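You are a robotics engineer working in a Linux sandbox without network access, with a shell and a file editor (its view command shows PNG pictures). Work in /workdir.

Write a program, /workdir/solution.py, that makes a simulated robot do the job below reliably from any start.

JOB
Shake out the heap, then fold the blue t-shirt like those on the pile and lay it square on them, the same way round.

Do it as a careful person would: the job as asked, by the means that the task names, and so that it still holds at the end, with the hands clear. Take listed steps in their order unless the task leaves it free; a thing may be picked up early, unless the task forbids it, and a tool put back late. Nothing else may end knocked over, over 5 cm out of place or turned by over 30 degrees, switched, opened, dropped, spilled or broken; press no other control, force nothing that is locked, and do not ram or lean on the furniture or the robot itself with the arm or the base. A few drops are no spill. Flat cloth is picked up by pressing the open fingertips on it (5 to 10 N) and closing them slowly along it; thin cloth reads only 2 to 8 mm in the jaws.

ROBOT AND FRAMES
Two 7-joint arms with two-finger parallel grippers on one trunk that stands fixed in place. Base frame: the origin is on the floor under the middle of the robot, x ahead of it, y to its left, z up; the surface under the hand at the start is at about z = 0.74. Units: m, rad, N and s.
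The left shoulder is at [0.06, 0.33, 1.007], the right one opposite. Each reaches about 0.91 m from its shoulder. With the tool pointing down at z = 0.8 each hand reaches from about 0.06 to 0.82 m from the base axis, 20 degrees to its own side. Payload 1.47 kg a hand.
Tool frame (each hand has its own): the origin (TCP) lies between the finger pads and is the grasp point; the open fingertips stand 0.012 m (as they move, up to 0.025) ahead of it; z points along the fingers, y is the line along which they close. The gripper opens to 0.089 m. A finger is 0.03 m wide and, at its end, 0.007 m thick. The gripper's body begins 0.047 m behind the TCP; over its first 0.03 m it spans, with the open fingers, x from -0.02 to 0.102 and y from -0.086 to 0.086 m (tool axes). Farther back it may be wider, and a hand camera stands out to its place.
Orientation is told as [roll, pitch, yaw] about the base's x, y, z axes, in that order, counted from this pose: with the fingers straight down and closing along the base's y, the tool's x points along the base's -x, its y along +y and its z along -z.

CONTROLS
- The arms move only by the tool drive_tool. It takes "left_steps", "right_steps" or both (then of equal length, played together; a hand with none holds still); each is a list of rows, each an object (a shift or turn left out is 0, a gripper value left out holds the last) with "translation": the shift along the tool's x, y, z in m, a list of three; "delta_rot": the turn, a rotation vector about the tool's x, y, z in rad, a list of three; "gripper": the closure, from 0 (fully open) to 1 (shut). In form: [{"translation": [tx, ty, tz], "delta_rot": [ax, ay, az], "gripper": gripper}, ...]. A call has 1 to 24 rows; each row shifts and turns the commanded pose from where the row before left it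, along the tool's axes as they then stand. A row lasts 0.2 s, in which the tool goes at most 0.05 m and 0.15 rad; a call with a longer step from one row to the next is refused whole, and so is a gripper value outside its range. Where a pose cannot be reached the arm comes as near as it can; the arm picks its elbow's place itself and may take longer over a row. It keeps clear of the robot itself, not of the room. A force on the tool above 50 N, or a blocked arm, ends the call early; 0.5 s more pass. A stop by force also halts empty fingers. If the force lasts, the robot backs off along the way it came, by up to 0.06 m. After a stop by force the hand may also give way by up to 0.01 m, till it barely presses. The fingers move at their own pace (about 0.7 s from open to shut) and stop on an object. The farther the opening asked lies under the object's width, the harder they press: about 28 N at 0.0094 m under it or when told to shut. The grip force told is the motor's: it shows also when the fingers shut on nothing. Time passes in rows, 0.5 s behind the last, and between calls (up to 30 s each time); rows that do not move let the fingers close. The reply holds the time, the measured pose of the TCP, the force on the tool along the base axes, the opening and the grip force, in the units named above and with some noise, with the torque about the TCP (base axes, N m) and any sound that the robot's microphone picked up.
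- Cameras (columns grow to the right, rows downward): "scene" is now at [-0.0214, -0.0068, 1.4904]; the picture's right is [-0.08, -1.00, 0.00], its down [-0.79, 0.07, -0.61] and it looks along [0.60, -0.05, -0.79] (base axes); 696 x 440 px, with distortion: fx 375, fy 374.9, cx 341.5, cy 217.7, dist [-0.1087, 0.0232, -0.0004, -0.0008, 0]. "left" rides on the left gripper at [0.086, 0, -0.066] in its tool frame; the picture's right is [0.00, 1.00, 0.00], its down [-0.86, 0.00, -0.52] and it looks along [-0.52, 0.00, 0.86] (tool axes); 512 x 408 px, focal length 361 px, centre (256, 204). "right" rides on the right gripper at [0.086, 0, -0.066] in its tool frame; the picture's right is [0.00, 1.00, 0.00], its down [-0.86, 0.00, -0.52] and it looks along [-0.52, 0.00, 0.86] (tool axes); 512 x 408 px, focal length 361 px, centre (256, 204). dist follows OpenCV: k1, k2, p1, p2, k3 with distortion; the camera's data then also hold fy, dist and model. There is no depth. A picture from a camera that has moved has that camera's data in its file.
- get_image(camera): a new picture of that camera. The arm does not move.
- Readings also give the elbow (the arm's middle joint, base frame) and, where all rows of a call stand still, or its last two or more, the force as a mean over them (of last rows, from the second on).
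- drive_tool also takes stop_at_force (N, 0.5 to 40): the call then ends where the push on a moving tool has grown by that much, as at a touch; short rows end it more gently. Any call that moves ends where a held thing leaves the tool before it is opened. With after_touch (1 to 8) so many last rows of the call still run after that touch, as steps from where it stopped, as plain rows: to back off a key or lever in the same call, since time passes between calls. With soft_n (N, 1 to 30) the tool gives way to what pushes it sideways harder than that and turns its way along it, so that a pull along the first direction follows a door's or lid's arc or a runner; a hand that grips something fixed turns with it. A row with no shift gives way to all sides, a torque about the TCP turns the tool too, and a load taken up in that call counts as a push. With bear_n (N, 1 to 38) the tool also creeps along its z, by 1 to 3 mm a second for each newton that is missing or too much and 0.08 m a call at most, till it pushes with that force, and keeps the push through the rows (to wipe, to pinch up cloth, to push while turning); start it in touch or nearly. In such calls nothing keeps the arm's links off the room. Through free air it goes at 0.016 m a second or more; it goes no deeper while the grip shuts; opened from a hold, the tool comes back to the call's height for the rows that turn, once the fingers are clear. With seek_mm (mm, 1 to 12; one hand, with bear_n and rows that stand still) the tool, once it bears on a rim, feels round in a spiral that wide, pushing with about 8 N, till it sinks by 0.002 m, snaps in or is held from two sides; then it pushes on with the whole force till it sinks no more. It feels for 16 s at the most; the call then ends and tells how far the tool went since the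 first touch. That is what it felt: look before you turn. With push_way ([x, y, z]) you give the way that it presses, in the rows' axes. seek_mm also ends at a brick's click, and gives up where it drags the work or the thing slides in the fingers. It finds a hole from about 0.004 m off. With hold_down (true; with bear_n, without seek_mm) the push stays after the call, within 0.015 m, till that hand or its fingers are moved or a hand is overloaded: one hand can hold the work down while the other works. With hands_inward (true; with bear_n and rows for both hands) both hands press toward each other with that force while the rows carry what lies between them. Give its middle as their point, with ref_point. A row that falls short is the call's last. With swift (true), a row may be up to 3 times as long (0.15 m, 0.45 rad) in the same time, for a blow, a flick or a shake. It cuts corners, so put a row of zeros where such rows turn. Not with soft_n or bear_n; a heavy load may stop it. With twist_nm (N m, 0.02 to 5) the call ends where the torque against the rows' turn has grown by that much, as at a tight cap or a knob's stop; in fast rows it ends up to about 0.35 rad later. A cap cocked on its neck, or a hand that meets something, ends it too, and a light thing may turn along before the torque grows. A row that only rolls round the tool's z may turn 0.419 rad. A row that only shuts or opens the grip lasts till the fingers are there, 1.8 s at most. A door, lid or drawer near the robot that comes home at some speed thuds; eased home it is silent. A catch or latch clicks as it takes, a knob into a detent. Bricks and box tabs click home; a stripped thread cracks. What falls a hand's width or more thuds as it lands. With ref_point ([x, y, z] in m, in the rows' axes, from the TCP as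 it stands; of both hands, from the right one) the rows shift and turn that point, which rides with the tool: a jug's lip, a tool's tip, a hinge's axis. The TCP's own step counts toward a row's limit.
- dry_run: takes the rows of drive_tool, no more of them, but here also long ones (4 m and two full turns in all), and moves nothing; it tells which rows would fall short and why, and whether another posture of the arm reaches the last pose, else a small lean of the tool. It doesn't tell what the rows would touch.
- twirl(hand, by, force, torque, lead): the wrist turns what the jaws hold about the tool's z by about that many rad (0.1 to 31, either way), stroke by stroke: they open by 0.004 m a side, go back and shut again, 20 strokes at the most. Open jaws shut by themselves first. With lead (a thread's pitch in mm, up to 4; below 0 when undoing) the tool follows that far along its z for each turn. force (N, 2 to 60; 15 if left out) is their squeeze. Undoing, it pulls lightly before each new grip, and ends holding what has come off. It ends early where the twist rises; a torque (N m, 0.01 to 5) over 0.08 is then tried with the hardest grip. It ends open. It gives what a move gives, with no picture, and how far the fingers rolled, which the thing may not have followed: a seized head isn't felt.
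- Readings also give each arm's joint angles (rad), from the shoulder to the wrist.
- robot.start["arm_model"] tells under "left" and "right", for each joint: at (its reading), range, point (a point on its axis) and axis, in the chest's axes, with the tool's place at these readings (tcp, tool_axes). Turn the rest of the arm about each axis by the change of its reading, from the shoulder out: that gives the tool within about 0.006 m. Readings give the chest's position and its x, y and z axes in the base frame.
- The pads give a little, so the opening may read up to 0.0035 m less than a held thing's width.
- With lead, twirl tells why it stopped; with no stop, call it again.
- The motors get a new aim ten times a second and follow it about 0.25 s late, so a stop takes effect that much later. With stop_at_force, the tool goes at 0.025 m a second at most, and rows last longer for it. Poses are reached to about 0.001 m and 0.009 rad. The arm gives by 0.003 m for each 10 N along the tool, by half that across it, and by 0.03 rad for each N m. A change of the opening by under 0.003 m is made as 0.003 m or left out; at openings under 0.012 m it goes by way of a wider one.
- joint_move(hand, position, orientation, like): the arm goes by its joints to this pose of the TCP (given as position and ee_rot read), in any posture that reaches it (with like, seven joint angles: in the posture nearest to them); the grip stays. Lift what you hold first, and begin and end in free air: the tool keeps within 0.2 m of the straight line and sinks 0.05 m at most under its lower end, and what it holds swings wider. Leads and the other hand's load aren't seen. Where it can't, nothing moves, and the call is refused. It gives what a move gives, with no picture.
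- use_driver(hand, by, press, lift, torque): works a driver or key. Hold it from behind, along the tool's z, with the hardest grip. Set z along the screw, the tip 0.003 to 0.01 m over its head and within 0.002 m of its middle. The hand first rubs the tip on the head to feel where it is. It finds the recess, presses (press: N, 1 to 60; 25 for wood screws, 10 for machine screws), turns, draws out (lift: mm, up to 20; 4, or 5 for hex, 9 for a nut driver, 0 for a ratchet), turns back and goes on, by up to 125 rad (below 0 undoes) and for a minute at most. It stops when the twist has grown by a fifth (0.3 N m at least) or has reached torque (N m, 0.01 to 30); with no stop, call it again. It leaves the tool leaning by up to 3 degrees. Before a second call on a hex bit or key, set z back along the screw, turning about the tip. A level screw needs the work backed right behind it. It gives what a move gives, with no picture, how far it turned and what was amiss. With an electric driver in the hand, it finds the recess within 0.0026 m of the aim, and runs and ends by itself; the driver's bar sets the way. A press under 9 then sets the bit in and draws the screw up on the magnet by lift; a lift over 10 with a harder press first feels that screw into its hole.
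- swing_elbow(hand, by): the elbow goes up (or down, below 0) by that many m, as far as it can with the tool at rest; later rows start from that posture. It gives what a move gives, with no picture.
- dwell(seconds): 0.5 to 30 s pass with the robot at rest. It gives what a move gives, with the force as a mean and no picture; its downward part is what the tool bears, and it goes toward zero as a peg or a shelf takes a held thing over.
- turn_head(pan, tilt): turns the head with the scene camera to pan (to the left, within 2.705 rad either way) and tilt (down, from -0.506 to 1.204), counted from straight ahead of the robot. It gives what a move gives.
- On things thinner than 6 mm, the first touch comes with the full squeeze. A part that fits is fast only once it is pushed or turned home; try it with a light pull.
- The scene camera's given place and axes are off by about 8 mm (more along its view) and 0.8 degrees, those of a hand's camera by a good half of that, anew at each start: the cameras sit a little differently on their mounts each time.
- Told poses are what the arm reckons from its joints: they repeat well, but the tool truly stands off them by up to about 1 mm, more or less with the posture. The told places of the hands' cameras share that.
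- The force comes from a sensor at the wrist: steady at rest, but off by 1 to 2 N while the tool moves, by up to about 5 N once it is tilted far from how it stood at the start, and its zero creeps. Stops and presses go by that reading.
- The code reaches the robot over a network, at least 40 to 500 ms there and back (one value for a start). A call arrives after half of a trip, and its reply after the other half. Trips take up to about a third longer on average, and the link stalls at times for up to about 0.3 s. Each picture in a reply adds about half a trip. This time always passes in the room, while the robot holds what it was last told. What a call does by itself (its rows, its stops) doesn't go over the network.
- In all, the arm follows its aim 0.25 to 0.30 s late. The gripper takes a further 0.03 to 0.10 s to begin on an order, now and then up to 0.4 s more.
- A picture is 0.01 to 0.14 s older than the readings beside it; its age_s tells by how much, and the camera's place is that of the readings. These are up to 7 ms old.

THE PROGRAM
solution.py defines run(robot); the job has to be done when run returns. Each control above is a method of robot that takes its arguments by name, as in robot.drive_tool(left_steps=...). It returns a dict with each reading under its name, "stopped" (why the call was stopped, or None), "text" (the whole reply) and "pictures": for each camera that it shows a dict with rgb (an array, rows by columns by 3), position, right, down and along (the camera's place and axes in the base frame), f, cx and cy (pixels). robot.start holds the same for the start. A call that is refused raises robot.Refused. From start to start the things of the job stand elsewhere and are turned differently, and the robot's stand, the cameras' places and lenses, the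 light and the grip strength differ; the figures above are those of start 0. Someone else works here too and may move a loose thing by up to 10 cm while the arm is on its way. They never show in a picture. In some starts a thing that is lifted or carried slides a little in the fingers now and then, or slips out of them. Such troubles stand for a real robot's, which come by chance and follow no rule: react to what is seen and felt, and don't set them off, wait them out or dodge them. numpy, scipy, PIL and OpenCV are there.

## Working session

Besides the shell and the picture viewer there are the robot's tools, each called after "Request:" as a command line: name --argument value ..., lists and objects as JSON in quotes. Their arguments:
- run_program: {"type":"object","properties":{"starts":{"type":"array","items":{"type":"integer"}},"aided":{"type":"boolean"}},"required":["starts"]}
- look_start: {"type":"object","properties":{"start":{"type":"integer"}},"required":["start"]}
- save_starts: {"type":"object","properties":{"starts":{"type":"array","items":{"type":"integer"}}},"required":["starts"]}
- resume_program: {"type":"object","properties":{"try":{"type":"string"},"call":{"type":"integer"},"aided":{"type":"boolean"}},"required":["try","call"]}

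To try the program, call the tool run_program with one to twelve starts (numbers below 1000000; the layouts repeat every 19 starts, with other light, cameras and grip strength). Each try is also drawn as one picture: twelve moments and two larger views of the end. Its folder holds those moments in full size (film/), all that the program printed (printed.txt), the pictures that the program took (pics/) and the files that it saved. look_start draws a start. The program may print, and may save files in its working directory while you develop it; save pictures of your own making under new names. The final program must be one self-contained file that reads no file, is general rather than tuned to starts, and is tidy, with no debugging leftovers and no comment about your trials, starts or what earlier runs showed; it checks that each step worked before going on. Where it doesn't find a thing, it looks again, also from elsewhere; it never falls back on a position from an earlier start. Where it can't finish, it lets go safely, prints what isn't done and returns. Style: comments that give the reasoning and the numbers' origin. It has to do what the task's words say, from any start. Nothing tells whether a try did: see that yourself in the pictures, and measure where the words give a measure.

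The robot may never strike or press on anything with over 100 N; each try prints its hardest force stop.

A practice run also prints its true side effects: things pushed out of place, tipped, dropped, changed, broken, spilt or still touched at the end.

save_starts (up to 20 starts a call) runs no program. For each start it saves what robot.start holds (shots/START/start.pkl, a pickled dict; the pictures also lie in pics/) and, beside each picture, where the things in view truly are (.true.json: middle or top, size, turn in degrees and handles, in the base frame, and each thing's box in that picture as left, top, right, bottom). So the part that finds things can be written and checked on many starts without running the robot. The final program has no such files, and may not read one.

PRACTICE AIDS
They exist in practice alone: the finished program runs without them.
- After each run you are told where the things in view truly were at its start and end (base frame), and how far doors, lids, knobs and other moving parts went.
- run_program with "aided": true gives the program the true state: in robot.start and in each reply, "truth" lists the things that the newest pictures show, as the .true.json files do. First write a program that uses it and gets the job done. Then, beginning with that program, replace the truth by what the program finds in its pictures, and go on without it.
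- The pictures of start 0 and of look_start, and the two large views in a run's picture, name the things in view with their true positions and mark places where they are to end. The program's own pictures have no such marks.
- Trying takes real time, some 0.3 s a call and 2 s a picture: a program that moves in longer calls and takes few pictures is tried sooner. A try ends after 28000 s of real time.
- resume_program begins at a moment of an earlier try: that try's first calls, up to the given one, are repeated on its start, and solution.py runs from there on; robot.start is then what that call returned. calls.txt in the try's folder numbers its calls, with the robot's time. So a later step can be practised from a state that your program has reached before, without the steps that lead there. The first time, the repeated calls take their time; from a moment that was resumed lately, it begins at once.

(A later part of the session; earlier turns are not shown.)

```bash
cd /workdir; cat src/p3_find.py
```

```text
# The garment, measured on top views of it lying flat and of the pile.
AREA = 0.18
FOLDED_WIDTH, FOLDED_LENGTH = 0.215, 0.244
PILE_HEIGHT = 0.05             # the board and two shirts
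PILE_TEXT = np.array([-0.081, 0.001])      # the line of text from the pile's middle: to the collar, to the left


class Place(namedtuple("Place", "point angle")):
    """A point on the table with a direction; for a shirt that is the way to its collar."""

    def at(self, ahead=0.0, left=0.0):
        return self.point + ahead * heading(self.angle) + left * heading(self.angle + QUARTER)

    def local(self, points):
        """How far ahead and how far to the left these points lie."""
        return (points - self.point) @ heading(self.angle), (points - self.point) @ heading(self.angle + QUARTER)


def disc(radius):
    return cv2.getStructuringElement(cv2.MORPH_ELLIPSE, (2 * int(radius / CELL) + 1,) * 2)


def pieces(mask, least):
    """The connected parts of a mask that cover at least that area, the largest first."""
    labels, _ = ndimage.label(mask)
    sizes = np.bincount(labels.ravel())[1:]
    return [labels == k + 1 for k in np.argsort(-sizes) if sizes[k] * CELL ** 2 > least]


def is_blue(colour):
    """Under any light the cloth has some 1.65 times the table's share of blue; cut halfway."""
    return colour[..., 2] > 1.3 * colour[..., 0] + 0.02


class View:
    """A top view at one height, with its colours told as multiples of the table's own.

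    The table's colour is that of the least blue part of a region that lies wholly on the table.
    """

    def __init__(self, camera, z, region=(abs(GRID[..., 0] - 0.75) < 0.3) & (abs(GRID[..., 1] - 0.05) < 0.4)):
        self.camera, self.z = camera, z
        top = camera.top_view(z)
        self.seen = top.any(axis=-1)
        blueness = np.log((top[..., 2] + 4) / (top[..., 0] + 4))
        bare = region & self.seen & (blueness <= np.percentile(blueness[region & self.seen], 40))
        self.table_colour = np.median(top[bare], axis=0)
        self.colour = cv2.GaussianBlur(top / self.table_colour, (0, 0), 0.7)
        self.blue = is_blue(self.colour)
        self.cloth = ndimage.binary_fill_holes(cv2.morphologyEx(self.blue.astype(np.uint8), cv2.MORPH_CLOSE, disc(0.005)))

    def near_edge(self):
        """The table's front edge: coming from the middle, the first sharp line across the view."""
        strip = np.log(self.colour[:, abs(GRID[0, :, 1]) < 0.3, 1] + 0.05)
        steps = np.median(strip[2:] - strip[:-2], axis=1)
        x = GRID[1:-1, 0, 0]
        return max(x[(steps > 0.08) & (x < 0.6)], default=ORIGIN[0])

    def prints(self):
        """Each print in view, a white pot over a line of text, as the Place of that line."""
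        red = self.colour[..., 0]
        found = []
        for pot in pieces(self.cloth & ~self.blue & (self.colour[..., 1] > 1.1), 0.002):
            if pot.sum() * CELL ** 2 > 0.006:      # the pot covers 0.0035 m2
                continue
            centre = GRID[pot].mean(axis=0)
            near = (np.linalg.norm(GRID - centre, axis=-1) < 0.095) & ndimage.binary_erosion(self.cloth, iterations=2)
            plain = np.median(red[near & self.blue])
            ink = np.clip(red / plain - 1.25, 0, 1) * (near & ~ndimage.binary_dilation(pot, iterations=3))
            if ink.sum() < 20:
                continue
            line = Place(centre, bearing(centre - np.tensordot(ink, GRID, 2) / ink.sum()))
            line = Place(line.at(-0.048), line.angle)       # the text stands 0.048 m under the pot's middle
            for band in (0.02, 0.014, 0.014):
                weight = ink * (abs(line.local(GRID)[0]) < band) + 1e-12
                point = np.tensordot(weight, GRID, 2) / weight.sum()
                spreads, ways = np.linalg.eigh(np.cov(GRID.reshape(-1, 2).T, aweights=weight.ravel()))
                line = Place(point, line.angle + wrap(bearing(ways[:, 0]) - line.angle, np.pi))
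            # A whole line is 0.13 m long and so spreads by 0.13 / sqrt(12) = 0.038 m.
            if 0.03 < np.sqrt(spreads[1]) < 0.045 and abs(line.local(centre)[0] - 0.048) < 0.012:
                found.append(line)
        return found

    def pile(self, near, before):
        """The pile's Place: the print that has the dark board showing around it, or None."""
        # Board and shadow cover some 0.012 m2; the dark under the table's edge does not count.
        eye = self.camera.place
        edge = near - (near - eye[0]) * PILE_HEIGHT / (eye[2] - self.z + PILE_HEIGHT)
        board = self.seen & ~self.cloth & (self.colour[..., 1] < 0.65) & (GRID[..., 0] > edge + 0.005)
        best, most = None, 0.005 / CELL ** 2
        for line in self.prints():
            place = Place(line.at(*-PILE_TEXT), line.angle)
            ahead, left = place.local(GRID)
            count = (board & (abs(ahead) < 0.17) & (abs(left) < 0.15)).sum()
            if count > most and not (before and np.linalg.norm(place.point - before.point) > 0.25):
                best, most = place, count
        return best

    def covered_by(self, pile, foot, height, margin):
        """The cells that a box on the pile's place hides in this view."""
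        eye = self.camera.place
        corners = np.array([[*pile.at(a * (FOLDED_LENGTH / 2 + margin), b * (FOLDED_WIDTH / 2 + margin)), z]
                            for a in (-1, 1) for b in (-1, 1) for z in (foot, foot + height)])
        seen = eye[:2] + (corners[:, :2] - eye[:2]) * ((eye[2] - self.z) / (eye[2] - corners[:, 2:]))
        cells = np.round((seen - ORIGIN) / CELL)[:, ::-1].astype(np.int32)
        return cv2.fillConvexPoly(np.zeros(GRID.shape[:2], np.uint8), cv2.convexHull(cells), 1) > 0


class Outline:
    """The shirt's outline on the table, and the places on it that are worth taking hold of."""

    def __init__(self, mask):
        self.mask = mask
        self.points = GRID[mask]
        self.area = len(self.points) * CELL ** 2
        self.middle = self.points.mean(axis=0)

    def inside(self, corner, depth):
        """A point so far inside a corner, toward the cloth around it."""
        around = self.points[np.linalg.norm(self.points - corner, axis=1) < 0.05]
        return corner + depth * unit(around.mean(axis=0) - corner)

    def loose_end(self):
        """The end that sticks out farthest from the bulk: most likely a sleeve or a corner."""
        depth = ndimage.distance_transform_edt(self.mask) * CELL
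        from_bulk = ndimage.distance_transform_edt(depth < min(0.045, 0.8 * depth.max()))
        return self.inside(self.points[from_bulk[self.mask].argmax()], 0.022)

    def farthest(self, way):
        return self.inside(self.points[(self.points @ way).argmax()], 0.02)

    def wide_corners(self):
        """Two corners to open a shirt that lies doubled over its diagonal.

        It then shows as a triangle. The diagonal runs from a sleeve to a hem corner, and the
        apex is the other sleeve or its shoulder; the apex's longer side joins the sleeves.
        """
        hull = cv2.convexHull(self.points.astype(np.float32))
        hull = cv2.approxPolyDP(hull, 0.004, True)[:, 0].astype(float)
        corners = max(combinations(hull, 3), key=lambda three: abs(np.linalg.det(np.subtract(three[1:], three[0]))))
        sides = sorted(combinations(corners, 2), key=lambda two: np.linalg.norm(two[0] - two[1]))
        return [self.inside(corner, 0.02) for corner in sides[1]]

    def hem(self):
        """(fit, corners): where a straight end of the body's width with square corners fits best."""
        cell = 2 * CELL
        image = cv2.resize(self.mask.astype(np.float32), None, fx=0.5, fy=0.5, interpolation=cv2.INTER_AREA)
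        offsets = cell * np.stack(np.mgrid[-50:51, -50:51], axis=-1)
        best = (-1, None)
        for angle in np.radians(np.arange(0, 360, 4)):
            ahead, left = Place(np.zeros(2), angle).local(offsets)
            depth = np.minimum(ahead, 0.168 - abs(left))     # a laid hem is some 0.335 m wide
            inner = (depth > 0.008) & (depth < 0.035) & (ahead < 0.13)
            outer = (depth < -0.012) & (depth > -0.04) & (ahead < 0.13)
            score = cv2.filter2D(image, -1, (inner / inner.sum() - outer / outer.sum()).astype(np.float32),
                                 borderType=cv2.BORDER_CONSTANT)
            cells = np.unravel_index(score.argmax(), score.shape)
            if score[cells] > best[0]:
                best = (score[cells], Place(ORIGIN + cell * np.array(cells) + CELL / 2, angle))
        fit, hem = best
        ahead, left = hem.local(self.points)
        corners = [self.points[(side * left - ahead - (abs(ahead - 0.03) > 0.06) - (abs(left) > 0.2)).argmax()]
                   for side in (1, -1)]
        return fit, [self.inside(corner, 0.025) for corner in corners]

    def own_print(self, view):
        return next((line for line in view.prints()
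                     if np.linalg.norm(self.points - line.point, axis=1).min() < 2 * CELL), None)

    def middle_line(self, view, below):
        """If the shirt lies open and face up: the Place on its axis so far below the text. Else None."""
        line = self.own_print(view)
        if not line or self.area < 0.72 * AREA:
            return None
        ahead = np.arange(-0.13, -0.025, 0.01)
        right, left = edges(*line.local(self.points), ahead)
        log('  line', np.round(line.point, 3), round(np.degrees(line.angle), 1), 'W', np.round(np.median(left - right), 3))  #dev
        if not np.median(left - right) > 0.315:      # the body is 0.34 m wide
            return None
        slope, offset = np.polyfit(ahead + below, (left + right) / 2, 1)
        log('  slope', round(np.degrees(slope), 1), 'offset', round(offset, 3))  #dev
        # Where the cloth lies sheared, text and sides disagree; the line goes between them.
        if abs(slope) < 0.14 and abs(offset) < 0.02:
            return Place(line.at(-below, offset), line.angle + slope / 2)
        return None

    def halved(self, view):
        """If the shirt lies folded in half: the Place of the middle of its crease, and its length."""
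        line = self.own_print(view)
        if not line:
            return None, None
        ahead, left = line.local(self.points)
        across = np.arange(-0.12, 0.121, 0.01)
        crease, _ = edges(left, ahead, across)
        if np.isnan(crease).any():
            return None, None
        slope, offset = np.polyfit(across, crease, 1)
        length = ahead[abs(left) < 0.07].max() - offset
        log('  halved? slope', round(np.degrees(slope), 1), 'crease', round(offset, 3), 'len', round(length, 3), 'rough', round(np.std(crease - slope * across), 4), 'ang', round(np.degrees(line.angle), 1))  #dev
        # With the crease higher the hem shows beyond the collar; lower, it is too short to be held.
        if abs(slope) < 0.1 and -0.066 < offset < -0.03 and abs(length - FOLDED_LENGTH) < 0.02:
            return Place(line.at(offset, 0.003), line.angle - slope / 2), length
        return None, None


def edges(along, across, stations):
    """The least and the greatest `across` of the points at each station `along`; nan where there is none."""
    bands = [across[abs(along - station) < CELL] for station in stations]
    return np.array([(band.min(), band.max()) if len(band) else (np.nan, np.nan) for band in bands]).T


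def flaw(camera, pile, top, near):
    return None
```

```bash
cd /workdir; cat src/p4_job.py; cat src/dev.py
```

```text
# ------------------------------------------------------------------------------- the job

PINCH = 0.04         # opening for a pinch: it gathers a ridge 0.02 m high
PRESS = 7.0          # N on the open fingertips, within the 5 to 10 N that flat cloth wants
GIVE = 0.0003        # m by which the arm yields for each newton
EMPTY = 0.001        # two plies read about 0.003 m in the jaws, nothing reads 0
CREASE = 0.048       # halved this far under the text, the hem ends just short of the collar
GAZES = ((0.0, 0.97), (-0.45, 0.9), (0.45, 0.9), (0.0, 0.75))      # pan and tilt; the first shows all in reach
# The held fold's way over the pile: (right of its left edge, over its top). Going down at 45
# degrees lays cloth without pulling at it, so the lower fold's place does not depend on the sleeve.
SWEEP = ((0.0, 0.38), (0.06, 0.355), (0.135, 0.285), (0.195, 0.225), (0.265, 0.15))
RETURN = ((0.2, 0.185), (0.13, 0.15), (0.03, 0.025))
ROUNDS = 30          # a clean pass takes five looks; this leaves room to begin again several times


class Job:
    def __init__(self, robot):
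        self.arms = Arms(robot)
        self.gaze = None
        self.error = np.zeros(6)     # of the head camera's mount
        self.table = 0.74            # about right by the data sheet, and felt for below
        self.near = None             # x of the table's front edge
        self.pile = None
        self.pushed = 0.0            # how far the pile has been slid to its left, to be undone

    # --- getting to know the place

    def camera(self, gaze=GAZES[0]):
        if gaze != self.gaze:
            self.arms.call("turn_head", pan=gaze[0], tilt=gaze[1])
            self.gaze = gaze
        return Camera(self.arms.call("get_image", camera="scene")["pictures"]["scene"], self.error)

    def prepare(self):
        self.arms.park()
        self.calibrate()
        self.arms.park()
        view = View(self.camera(), self.table)
        self.near = view.near_edge()
        self.feel_table(view)

    def calibrate(self):
        """Correct the head camera by the fingertips, shown to it all over the working area."""
        sightings = []
        for height in (0.16, 0.2):
            for spots in (((0.42, 0.36), (0.40, -0.12)), ((0.78, 0.30), (0.76, -0.10)), ((0.55, 0.15), (0.50, -0.50))):
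                station = {}
                for hand, spot in zip(HANDS, np.array(spots)):
                    turn = azimuth(hand, spot) - 0.9 * SIDE[hand]     # side-on, so the arm hides nothing
                    station[hand] = Pose(np.array([*spot, self.table + height]), turn, 0.9 * heading(turn), 1.0)
                self.arms.move(station)
                camera = self.camera()
                for hand in HANDS:
                    pose = self.arms.measured(hand)
                    sightings.append((camera.picture, pose.tip, camera.find_fingertips(pose)))
            self.error, misses = mount_error(sightings)
            log('err', np.round(self.error, 4).tolist(), 'miss', np.round(misses, 2).tolist())  #dev
            if misses.max() < 2:      # px; else a second round outvotes the bad sighting
                return

    def feel_table(self, view):
        """Touch the barest spot before the left hand with its shut fingertips."""
        room = ndimage.distance_transform_edt(~view.cloth & (view.colour[..., 1] > 0.65))
        room *= (GRID[..., 0] > self.near + 0.1) & (np.linalg.norm(GRID - SHOULDER["left"][:2], axis=-1) < 0.6)
        pose = self.over("left", GRID[np.unravel_index(room.argmax(), room.shape)], 0.03).opened(0)
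        self.arms.move({"left": pose.shifted(z=0.12)}, {"left": pose})
        if not self.arms.move({"left": pose.shifted(z=-0.06)}, stop_at_force=4):
            raise Setback("the table is not where it should be")
        self.table = self.arms.pose["left"].tip[2] + 0.0005      # the pads yield by that much
        log('table', round(self.table, 4), np.round(pose.tip, 2))  #dev
        self.arms.move({"left": pose.shifted(z=0.12)})
        self.arms.park(["left"])

    @property
    def clear(self):
        """Left of this y the table stays free of the board, even once that is slid into reach."""
        return max(self.pile.at(ahead, 0.12 + self.lacking_reach())[1] for ahead in (-0.14, 0.15))

    def lane(self, span=0.0):
        """The y along which the shirt is laid: ahead of the robot, its sleeves and the hands off the pile."""
        return max(0.03, self.clear + 0.04 + np.clip(span, 0.38, 0.48) / 2)

    def seen_pile(self, camera):
        return View(camera, self.table + PILE_HEIGHT).pile(self.near, self.pile)

    def look(self):
        """The table's top view and the shirt's outline, which is None if the shirt covers the pile."""
        for gaze in GAZES:
            camera = self.camera(gaze)
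            seen = self.seen_pile(camera)
            pile = seen or self.pile
            if not pile:
                continue
            view = View(camera, self.table + 0.005)
            free = ~view.covered_by(pile, self.table, PILE_HEIGHT + 0.03, 0.015) & (GRID[..., 0] > self.near - 0.03)
            parts = pieces(view.cloth & free, 0.012)      # even the tight heap covers 0.03 m2
            if parts:
                self.pile = pile
                snap(self, view, Outline(parts[0]))  #dev
                return view, Outline(parts[0])
            # A print on top of the pile stands higher than the pile's own and so shows elsewhere.
            if self.pile and not (seen and np.linalg.norm(seen.point - self.pile.point) < 0.008):
                return view, None
        raise Setback("the shirt is nowhere to be seen" if self.pile else "the shirt or its pile is nowhere to be seen")

    # --- holding cloth

    def over(self, hand, xy, height, turn=None):
        return reaching(hand, xy, self.table + height, turn)

    def raised(self, hands, height):
        return {hand: self.over(hand, self.arms.pose[hand].tip, height, self.arms.pose[hand].turn) for hand in hands}

    def holds(self, hand):
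        return EMPTY < self.arms.width(hand) < PINCH / 2

    def check_hold(self, hands=HANDS):
        for hand in hands:
            if not self.holds(hand):
                raise Setback(f"the {hand} hand has no cloth")

    def pinch(self, poses, thickness=0.0):
        """Press the open fingertips on the cloth, shut them along it and lift; False if out of reach.

        On cloth that may be heaped up to some thickness, the hand feels its way down.
        """
        if None in poses.values():
            return False
        mark(poses)  #dev
        height = max(pose.tip[2] for pose in poses.values()) - self.table
        above = {hand: self.over(hand, pose.tip, height + 0.14, pose.turn).opened(PINCH) for hand, pose in poses.items()}
        self.arms.move(above, {hand: pose.shifted(z=0.025 + thickness) for hand, pose in poses.items()})
        unloaded = {hand: self.arms.push(hand) for hand in poses}
        pressed = {hand: pose.shifted(z=-0.0015) for hand, pose in poses.items()}
        self.arms.move(pressed, **({"stop_at_force": PRESS} if thickness else {}))
        for _ in range(3):
            excess = {hand: self.arms.push(hand) - unloaded[hand] - PRESS for hand in poses}
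            if max(map(abs, excess.values())) < 2.5:
                break
            self.arms.move({hand: self.arms.pose[hand].shifted(z=GIVE * excess[hand]) for hand in poses})
        # The fingertips come forward by 0.0015 m as they shut, so the hand rises by as much.
        self.arms.move({hand: self.arms.pose[hand].shifted(z=0.0015).opened(0) for hand in poses})
        self.arms.move(self.raised(poses, height + thickness + 0.07))
        self.check_hold(poses)
        return True

    def pinch_ends(self, points):
        """Take one point with each hand, closing along the line between them."""
        left, right = sorted(points, key=lambda point: -point[1])
        turn = bearing(left - right) - QUARTER
        return np.linalg.norm(left - right) > 0.22 and self.pinch(
            {hand: touching(hand, point, self.table, turn, QUARTER) for hand, point in zip(HANDS, (left, right))})

    def release(self, hands=HANDS):
        self.arms.move({hand: self.arms.pose[hand].opened(0.03) for hand in hands})
        self.arms.move({hand: self.arms.pose[hand].drawn_back(0.15).shifted(z=0.05) for hand in hands})
        self.arms.park(hands)

    def put_down(self):
        """Lay whatever is still held on the free table, in a loose heap, and park both hands."""
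        holding = [hand for hand in HANDS if self.holds(hand)][-1:]
        for hand in HANDS:
            if hand not in holding:
                with suppress(Setback):       # if this way out is barred, parking takes another
                    self.arms.move({hand: self.arms.pose[hand].opened(PINCH)})
                    self.arms.move({hand: self.arms.pose[hand].drawn_back(0.08).shifted(z=0.03)})
                self.arms.park([hand])
        for hand in holding:
            x, y = max(self.near, 0.33) + 0.12, max(0.03, self.clear + 0.2)
            self.arms.move(self.raised([hand], 0.55), {hand: self.over(hand, (x, y), 0.6)},
                           {hand: self.over(hand, (x + 0.17, y), 0.09)})
            self.release([hand])

    # --- shaking out

    def span(self):
        return np.linalg.norm(self.arms.pose["left"].tip[:2] - self.arms.pose["right"].tip[:2])

    def abreast(self, x, height, span):
        """Both hands side by side over the lane."""
        lane = self.lane(span)
        spots = {hand: np.array([x, lane + SIDE[hand] * span / 2]) for hand in HANDS}
        return {hand: self.over(hand, spot, height, azimuth(hand, np.array([0.8, spot[1]]))) for hand, spot in spots.items()}

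    def farthest_x(self, height, span):
        for x in np.arange(0.92, 0.6, -0.01):
            poses = self.abreast(x, height, span)
            # Lying flatter than 1.15 rad, the wrist would come near the table.
            if all(stretch(hand, pose) < EASY_STRETCH and (height > 0.1 or np.linalg.norm(pose.lean) < 1.15)
                   for hand, pose in poses.items()):
                break
        return x

    def shake(self, hands):
        rest = {hand: self.arms.pose[hand] for hand in hands}
        dipped = {hand: pose.shifted(x=-0.06, z=-0.10) for hand, pose in rest.items()}
        self.arms.move(*[dipped, dipped, rest, rest] * 2, step=0.14, swift=True)
        self.check_hold(hands)

    def hang_taut(self):
        """Lift the shirt by both hands, shake it and stretch it; gives the span between the hands."""
        span = self.span()
        self.arms.move(self.raised(HANDS, 0.16), self.abreast(0.55, 0.56, span - 0.02))
        self.shake(HANDS)
        self.arms.move(self.abreast(0.55, 0.56, 0.62), stop_at_force=3)
        self.check_hold()
        log('  taut', round(span, 3), '->', round(self.span(), 3))  #dev
        return self.span() - 0.012      # the stop comes late and leaves the cloth overstretched

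    def faces_robot(self, view, span):
        """Whether the shirt, hanging by its hem, shows its print, which is 0.3 m from the hem."""
        self.arms.move(self.abreast(0.55, 0.52, span))
        y, z = np.meshgrid(np.linspace(-0.06, 0.06, 25), np.linspace(0.15, 0.29, 29))
        chest = self.camera().sample(np.dstack([np.full_like(y, 0.55), self.lane(span) + y, self.table + z]))
        share = 1 - is_blue(chest / view.table_colour).mean()
        log('  print share', round(share, 2)); log_truth(self.arms)  #dev
        return share > 0.1

    def lay(self, span, length, outward):
        """Draw the hanging shirt down on the table; the side that trails comes to lie on top.

        It goes down at about 45 degrees and is then dragged, which pulls the last loop flat.
        """
        near = max(self.near, 0.33)
        if outward:
            start, end, drag = 0.27, min(near + length + 0.03, self.farthest_x(0.03, span)), 0.09
        else:
            start, end, drag = min(near + length + 0.16, self.farthest_x(length + 0.05, span)), near + 0.06, -0.08
        line = zip(np.linspace(start, end - drag, 6), np.linspace(length, 0.06, 6))
        self.arms.move(self.abreast(start, length + 0.05, span), *(self.abreast(x, height, span) for x, height in line),
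                       self.abreast(end, 0.03, span))
        self.check_hold()
        self.release()

    def fetch(self, view, shirt):
        """Bring a shirt that lies out of the left hand's way to the middle of the table."""
        hand = "right" if shirt.middle[1] < 0.1 else "left"
        spot = shirt.farthest(unit(SHOULDER[hand][:2] + (0.4, 0) - shirt.middle))
        if not self.pinch({hand: touching(hand, spot, self.table, azimuth(hand, spot), QUARTER)}, 0.04):
            return False
        self.put_down()
        return True

    def draw_out(self, view, shirt):
        """Hang the heap by a loose end, lay it out long, take its other end too and shake it out."""
        end = shirt.loose_end()
        turn = wrap(bearing(end - shirt.middle) - QUARTER, np.pi)
        if not self.pinch({"left": touching("left", end, self.table, turn, QUARTER)}, 0.02):
            return False
        x, y = max(0.5, self.near + 0.2), self.lane() - 0.13
        # The longest way across the shirt, sleeve to far hem corner, is 0.55 m.
        self.arms.move(self.raised(["left"], 0.3), {"left": self.over("left", (x, y), 0.66, 0.0)})
        self.shake(["left"])
        self.arms.move({"left": self.over("left", (x, y), 0.58, 0.0)}, {"left": self.over("left", (x, y + 0.62), 0.07, 0.0)})
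        self.check_hold(["left"])
        _, strip = self.look()
        end = strip and strip.farthest(heading(-QUARTER))
        if not strip or np.linalg.norm(end - self.arms.pose["left"].tip[:2]) < 0.22 or not self.pinch(
                {"right": touching("right", end, self.table, 0.0, QUARTER)}, 0.02):
            raise Setback("the shirt's other end cannot be taken")
        self.lay(self.hang_taut(), 0.36, outward=False)      # inward, so that the hem lies flat and far
        return True

    def open_by_corners(self, view, shirt):
        """Shake a partly open shirt out by its two widest corners."""
        if shirt.area < 0.45 * AREA or not self.pinch_ends(shirt.wide_corners()):
            return False
        self.lay(self.hang_taut(), 0.36, outward=False)
        return True

    def spread_by_hem(self, view, shirt):
        """Shake the shirt out by the corners of its hem and lay it flat, face up."""
        fit, corners = shirt.hem()
        log('STATE area', round(shirt.area, 3), 'hem', round(fit, 2))  #dev
        # The crease of a halved shirt looks like a hem, but that shirt covers less of the table.
        if fit < 0.85 or shirt.area < 0.6 * AREA or not self.pinch_ends(corners):
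            return False
        span = self.hang_taut()
        self.lay(span, 0.45, self.faces_robot(view, span))
        return True

    # --- folding

    def carrying(self, place, offsets, height, turn):
        """Both hands at their offsets (ahead, left) from a place."""
        return {hand: self.over(hand, place.at(*offset), height, turn) for hand, offset in offsets.items()}

    def fold_in_half(self, view, shirt):
        """Lift the flat shirt by its middle, so that it hangs doubled, and lay it with the collar to the right."""
        crease = shirt.middle_line(view, CREASE)
        if not crease or abs(np.cos(crease.angle)) < 0.5:      # sideways, it is laid again first
            return False
        angle = wrap(crease.angle + QUARTER) - QUARTER
        side = np.sign(np.cos(angle))
        offsets = {hand: np.array([0, 0.15 * side * SIDE[hand]]) for hand in HANDS}
        if not self.pinch({hand: touching(hand, crease.at(*offset), self.table, angle + QUARTER)
                           for hand, offset in offsets.items()}):
            return False
        offsets = {hand: 1.02 * offset for hand, offset in offsets.items()}      # just taut

        def bar(point, angle, height):
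            return self.carrying(Place(point, angle), offsets, height, angle + QUARTER)

        start = np.array([max(self.near + 0.18, 0.52), max(self.clear, -0.17)])
        self.arms.move(bar(crease.point, angle, 0.12), bar(crease.point, angle, 0.28),
                       bar((crease.point + start) / 2, (angle - QUARTER) / 2, 0.29), bar(start, -QUARTER, 0.265))
        self.check_hold()
        log_truth(self.arms)  #dev
        # Both halves touch with their ends and are drawn flat; a hand that leans far stops higher.
        end = bar(start + (0, 0.28), -QUARTER, 0.015)
        end = {hand: pose.shifted(z=0.05 * max(0, np.linalg.norm(pose.lean) - 0.7)) for hand, pose in end.items()}
        self.arms.move(*(bar(start + (0, lead), -QUARTER, height) for lead, height in ((0.02, 0.235), (0.1, 0.18), (0.19, 0.1))),
                       end, step=0.035)
        self.check_hold()
        self.release()
        return True

    def over_pile(self, pile, offsets, right, height):
        """The held fold so far right of the pile's left edge and so high over its top."""
        place = Place(pile.at(0, FOLDED_WIDTH / 2 - right), pile.angle)
        poses = self.carrying(place, offsets, PILE_HEIGHT + height, pile.angle)
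        # The left hand must pass under the right forearm: both lean so that their wrists part.
        left, right = poses["left"], poses["right"]
        return {"left": left._replace(lean=max(np.linalg.norm(left.lean), 0.7) * heading(azimuth("left", left.tip))),
                "right": right._replace(lean=right.lean + min(2 * height, 0.3) * heading(pile.angle + QUARTER))}

    def lacking_reach(self):
        """How far to its left the pile must be for the left hand to reach over it."""
        for shift in np.arange(0, 0.35, 0.01):
            tip = self.pile.at(-0.11, shift + FOLDED_WIDTH / 2 - SWEEP[-1][0])
            if stretch("left", self.over("left", tip, PILE_HEIGHT + SWEEP[-1][1])) < FULL_STRETCH:
                break
        return shift

    def slide_pile(self, shift):
        """Push the board sideways (to its left above 0) with the right hand's open fingers."""
        side = np.sign(shift)
        turn = self.pile.angle - side * QUARTER      # the hand's camera faces away from the pile
        lean = -0.15 * heading(turn)                 # so that only the fingertips touch, and only the board
        pile = self.pile

        def fingers(gap, height):
            # The board is 0.23 m wide and a finger 0.03 m; open fingertips end 0.013 m short of shut ones.
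            spot = pile.at(0.004, 0.003 - side * (0.115 + 0.013 + gap))
            return {"right": Pose(np.array([*spot, self.table + height - 0.013]), turn, lean).opened(JAWS)}

        self.arms.move(fingers(0.03, 0.2), fingers(0.03, 0.09))
        if self.arms.move(fingers(0.03, 0.004), stop_at_force=5):
            raise Setback("something lies beside the board")
        self.arms.move(fingers(-abs(shift), 0.004), step=0.015)
        self.pile, self.pushed = Place(pile.at(0, shift), pile.angle), self.pushed + shift
        self.arms.move(fingers(0.03 - abs(shift), 0.004), fingers(0.04 - abs(shift), 0.2))
        self.arms.park(["right"])

    def fold_onto_pile(self, view, shirt):
        """Lift the halved shirt by the line of its left fold and lay it on the pile in a zigzag.

        The left side hangs down behind that line. The right side touches first and is laid out
        to the right; the hands then come back and lay the chest over it.
        """
        crease, length = shirt.halved(view)
        if not crease or not -2.0 < crease.angle < 0.3:      # the wrists turn no farther
            return False
        if (shift := self.lacking_reach()) > 0:
            log('PUSH', shift)  #dev
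            self.slide_pile(shift + 0.015)
            return True
        held = {"left": 0.013, "right": length - 0.043}      # at the crease, and at the shoulder with the hem
        fold = FOLDED_WIDTH / 2 - 0.006                      # the fold's loop adds that much
        if not self.pinch({hand: touching(hand, crease.at(ahead, fold), self.table + 0.003, crease.angle)
                           for hand, ahead in held.items()}):
            return False
        offsets = {hand: np.array([ahead - length / 2 - 0.001 * SIDE[hand], 0]) for hand, ahead in held.items()}
        middle = crease.at(length / 2)
        halfway = (middle + self.pile.at(0, FOLDED_WIDTH / 2)) / 2
        self.arms.move(*(self.carrying(Place(point, angle), offsets, height, angle) for point, angle, height in (
            (crease.at(length / 2, 0.7 * fold), crease.angle, 0.15), (middle, crease.angle, 0.33),
            (halfway, (crease.angle + self.pile.angle) / 2, 0.43))))
        self.check_hold()
        self.pile = self.seen_pile(self.camera()) or self.pile      # someone may have moved it meanwhile
        log('  pile', np.round(self.pile.point, 3), round(self.pile.angle, 3)); log_truth(self.arms)  #dev
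        if self.lacking_reach() > 0.015:
            raise Setback("the pile has been moved out of reach")
        self.arms.move(*(self.over_pile(self.pile, offsets, *station) for station in SWEEP), step=0.04)
        self.arms.move(*(self.over_pile(self.pile, offsets, *station) for station in RETURN), step=0.035)
        self.check_hold()
        self.release()
        return True

    # --- checking

    def inspect(self):
        """Look straight down on the pile with the right hand's camera; gives what is amiss, or None."""
        # That camera looks 0.54 rad back from the fingers' way, and then stands 0.045 m ahead of them.
        tip = np.array([*self.pile.at(-0.045), self.table + 0.36])
        self.arms.move({"right": Pose(tip, self.pile.angle, 0.54 * heading(self.pile.angle))})
        camera = Camera(self.arms.call("get_image", camera="right")["pictures"]["right"])
        final(self, camera)  #dev
        self.arms.park(["right"])
        return flaw(camera, self.pile, self.table + PILE_HEIGHT, self.near)

    def take_off(self):
        """Lift a badly laid shirt off the pile by its chest, to begin again."""
        spot = self.pile.at(-0.03)
        if not self.pinch({"right": touching("right", spot, self.table + PILE_HEIGHT, self.pile.angle, QUARTER)}, 0.04):
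            raise Setback("the shirt on the pile is out of reach")
        self.put_down()

    def work(self):
        """Look, take the most advanced step that the shirt's state allows, and so on; gives what is left undone."""
        steps = (self.fold_onto_pile, self.fold_in_half, self.spread_by_hem, self.open_by_corners, self.draw_out, self.fetch)
        taken = []      # since the shirt was last a heap; a step that has not helped thrice is passed over
        for rounds_left in range(ROUNDS, 0, -1):
            undone = "the shirt is not folded on the pile"
            try:
                view, shirt = self.look()
                if not shirt:
                    if self.pushed:
                        self.slide_pile(-self.pushed)
                    undone = self.inspect()
                    log('VERDICT', undone)  #dev
                    if not undone or rounds_left < 10 or NO_REDO:  #dev
                        break  #dev
                    if not undone or rounds_left < 10:      # too few rounds are left to do it better
                        break
                    taken.clear()
                    self.take_off()
                    continue
                for step in steps:
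                    taken.append(step)
                    if taken.count(step) <= 3 and step(view, shirt):
                        break
                    taken.pop()
                else:
                    return "the shirt lies out of reach"
                log('STEP', step.__name__)  #dev
                if step in (self.draw_out, self.fetch):
                    taken.clear()
            except Setback as setback:
                log('SETBACK', setback)  #dev
                undone += f" ({setback})"
                with suppress(Setback):
                    self.put_down()
        return undone


def run(robot):
    job = Job(robot)
    try:
        job.prepare()
        undone = job.work()
    except Setback as setback:
        undone = f"the shirt is not folded ({setback})"
    if undone:
        with suppress(Setback):
            job.put_down()
            if job.pushed:
                job.slide_pile(-job.pushed)
        print("Not done:", undone + ("; the pile is not back in its place" if job.pushed else ""))
    else:
        print("Done: the shirt lies folded on the pile.")

import time as _time, pickle as _pickle
_LOG=open('log.txt','a'); _T0=_time.time()
def log(*a): print(*a,file=_LOG,flush=True)
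def log_move(arms,parts,actual,reply):
    s=f"   t={reply['clock']:.1f}/{_time.time()-_T0:.0f}"
    for h in parts:
        s+=f" | {h[0]} {np.round(actual[h].tip,3).tolist()} tn {actual[h].turn:.2f} ln {np.linalg.norm(actual[h].lean):.2f} e {np.linalg.norm(actual[h].tip-parts[h][-1].tip)*1000:.0f} F {reply[h+'_contact_force']} w {reply[h+'_grip_width']*1000:.1f}"
    log(s)
    if reply['stopped'] or 'short' in reply['text']: log('   !!',reply['stopped'],[l for l in reply['text'].split('\n') if 'short' in l])
def truth(arms,name='blue t-shirt'):
    t=[t for t in arms.reading.get('truth',[]) if t['name']==name]
    return t[0] if t else None
def log_truth(arms):
    t=truth(arms)
    if t: log('  TRUTH',t.get('own_corners'),'neck',t.get('neck'),'top',t.get('top_z'),'open',t.get('lies_open'))
_SN=[]
def _save():
    ims=[]
    for im,txt in _SN:
        o=np.ascontiguousarray(im[::-1,::-1][40:400,130:560]); cv2.putText(o,txt,(3,14),0,0.5,(255,255,255),1); ims.append(o)
    cv2.imwrite('steps.png',np.hstack(ims)[...,::-1])
def _dot(im,p,c,r=0.006): im[np.linalg.norm(GRID-np.array(p[:2]),axis=-1)<r]=c
def snap(job,view,shirt):
    im=np.clip(view.camera.top_view(view.z),0,255).astype(np.uint8); im[shirt.mask&~ndimage.binary_erosion(shirt.mask)]=(255,255,0)
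    t=truth(job.arms)
    if t and 'own_corners' in t:
        for q,c in zip(t['own_corners']+[t['neck']],[(255,128,0),(255,128,0),(0,255,0),(0,255,0),(255,0,255)]): _dot(im,q,c)
    _SN.append((im,f"{len(_SN)} t={job.arms.reading['clock']:.0f} A={shirt.area:.3f} open={t and t.get('lies_open')}")); _save()
    log('LOOK',len(_SN)-1); log_truth(job.arms)
    _pickle.dump(dict(pic=view.camera.picture,err=job.error,pile=tuple(job.pile),near=job.near,table=job.table,truth=job.arms.reading.get('truth')),open(f'look{len(_SN)-1:02d}.pkl','wb'))
def mark(poses):
    for h,p in poses.items():
        for s in np.linspace(-0.02,0.02,17): _dot(_SN[-1][0],p.tip[:2]+s*heading(p.turn+QUARTER),(255,0,0) if h=='left' else (255,255,255),0.003)
    _save()
_NF=[0]
NO_REDO=True
def final(job,cam):
    a=job.arms; log('FINAL'); log_truth(a); T=a.reading.get('truth')
    _pickle.dump(dict(hand=cam.picture,err=job.error,pile=tuple(job.pile),near=job.near,table=job.table,truth=T),open(f'final{_NF[0]}.pkl','wb')); _NF[0]+=1
def variant(job):
    return int(round(job.arms.robot.start['left_position'][0]*1e4))
```

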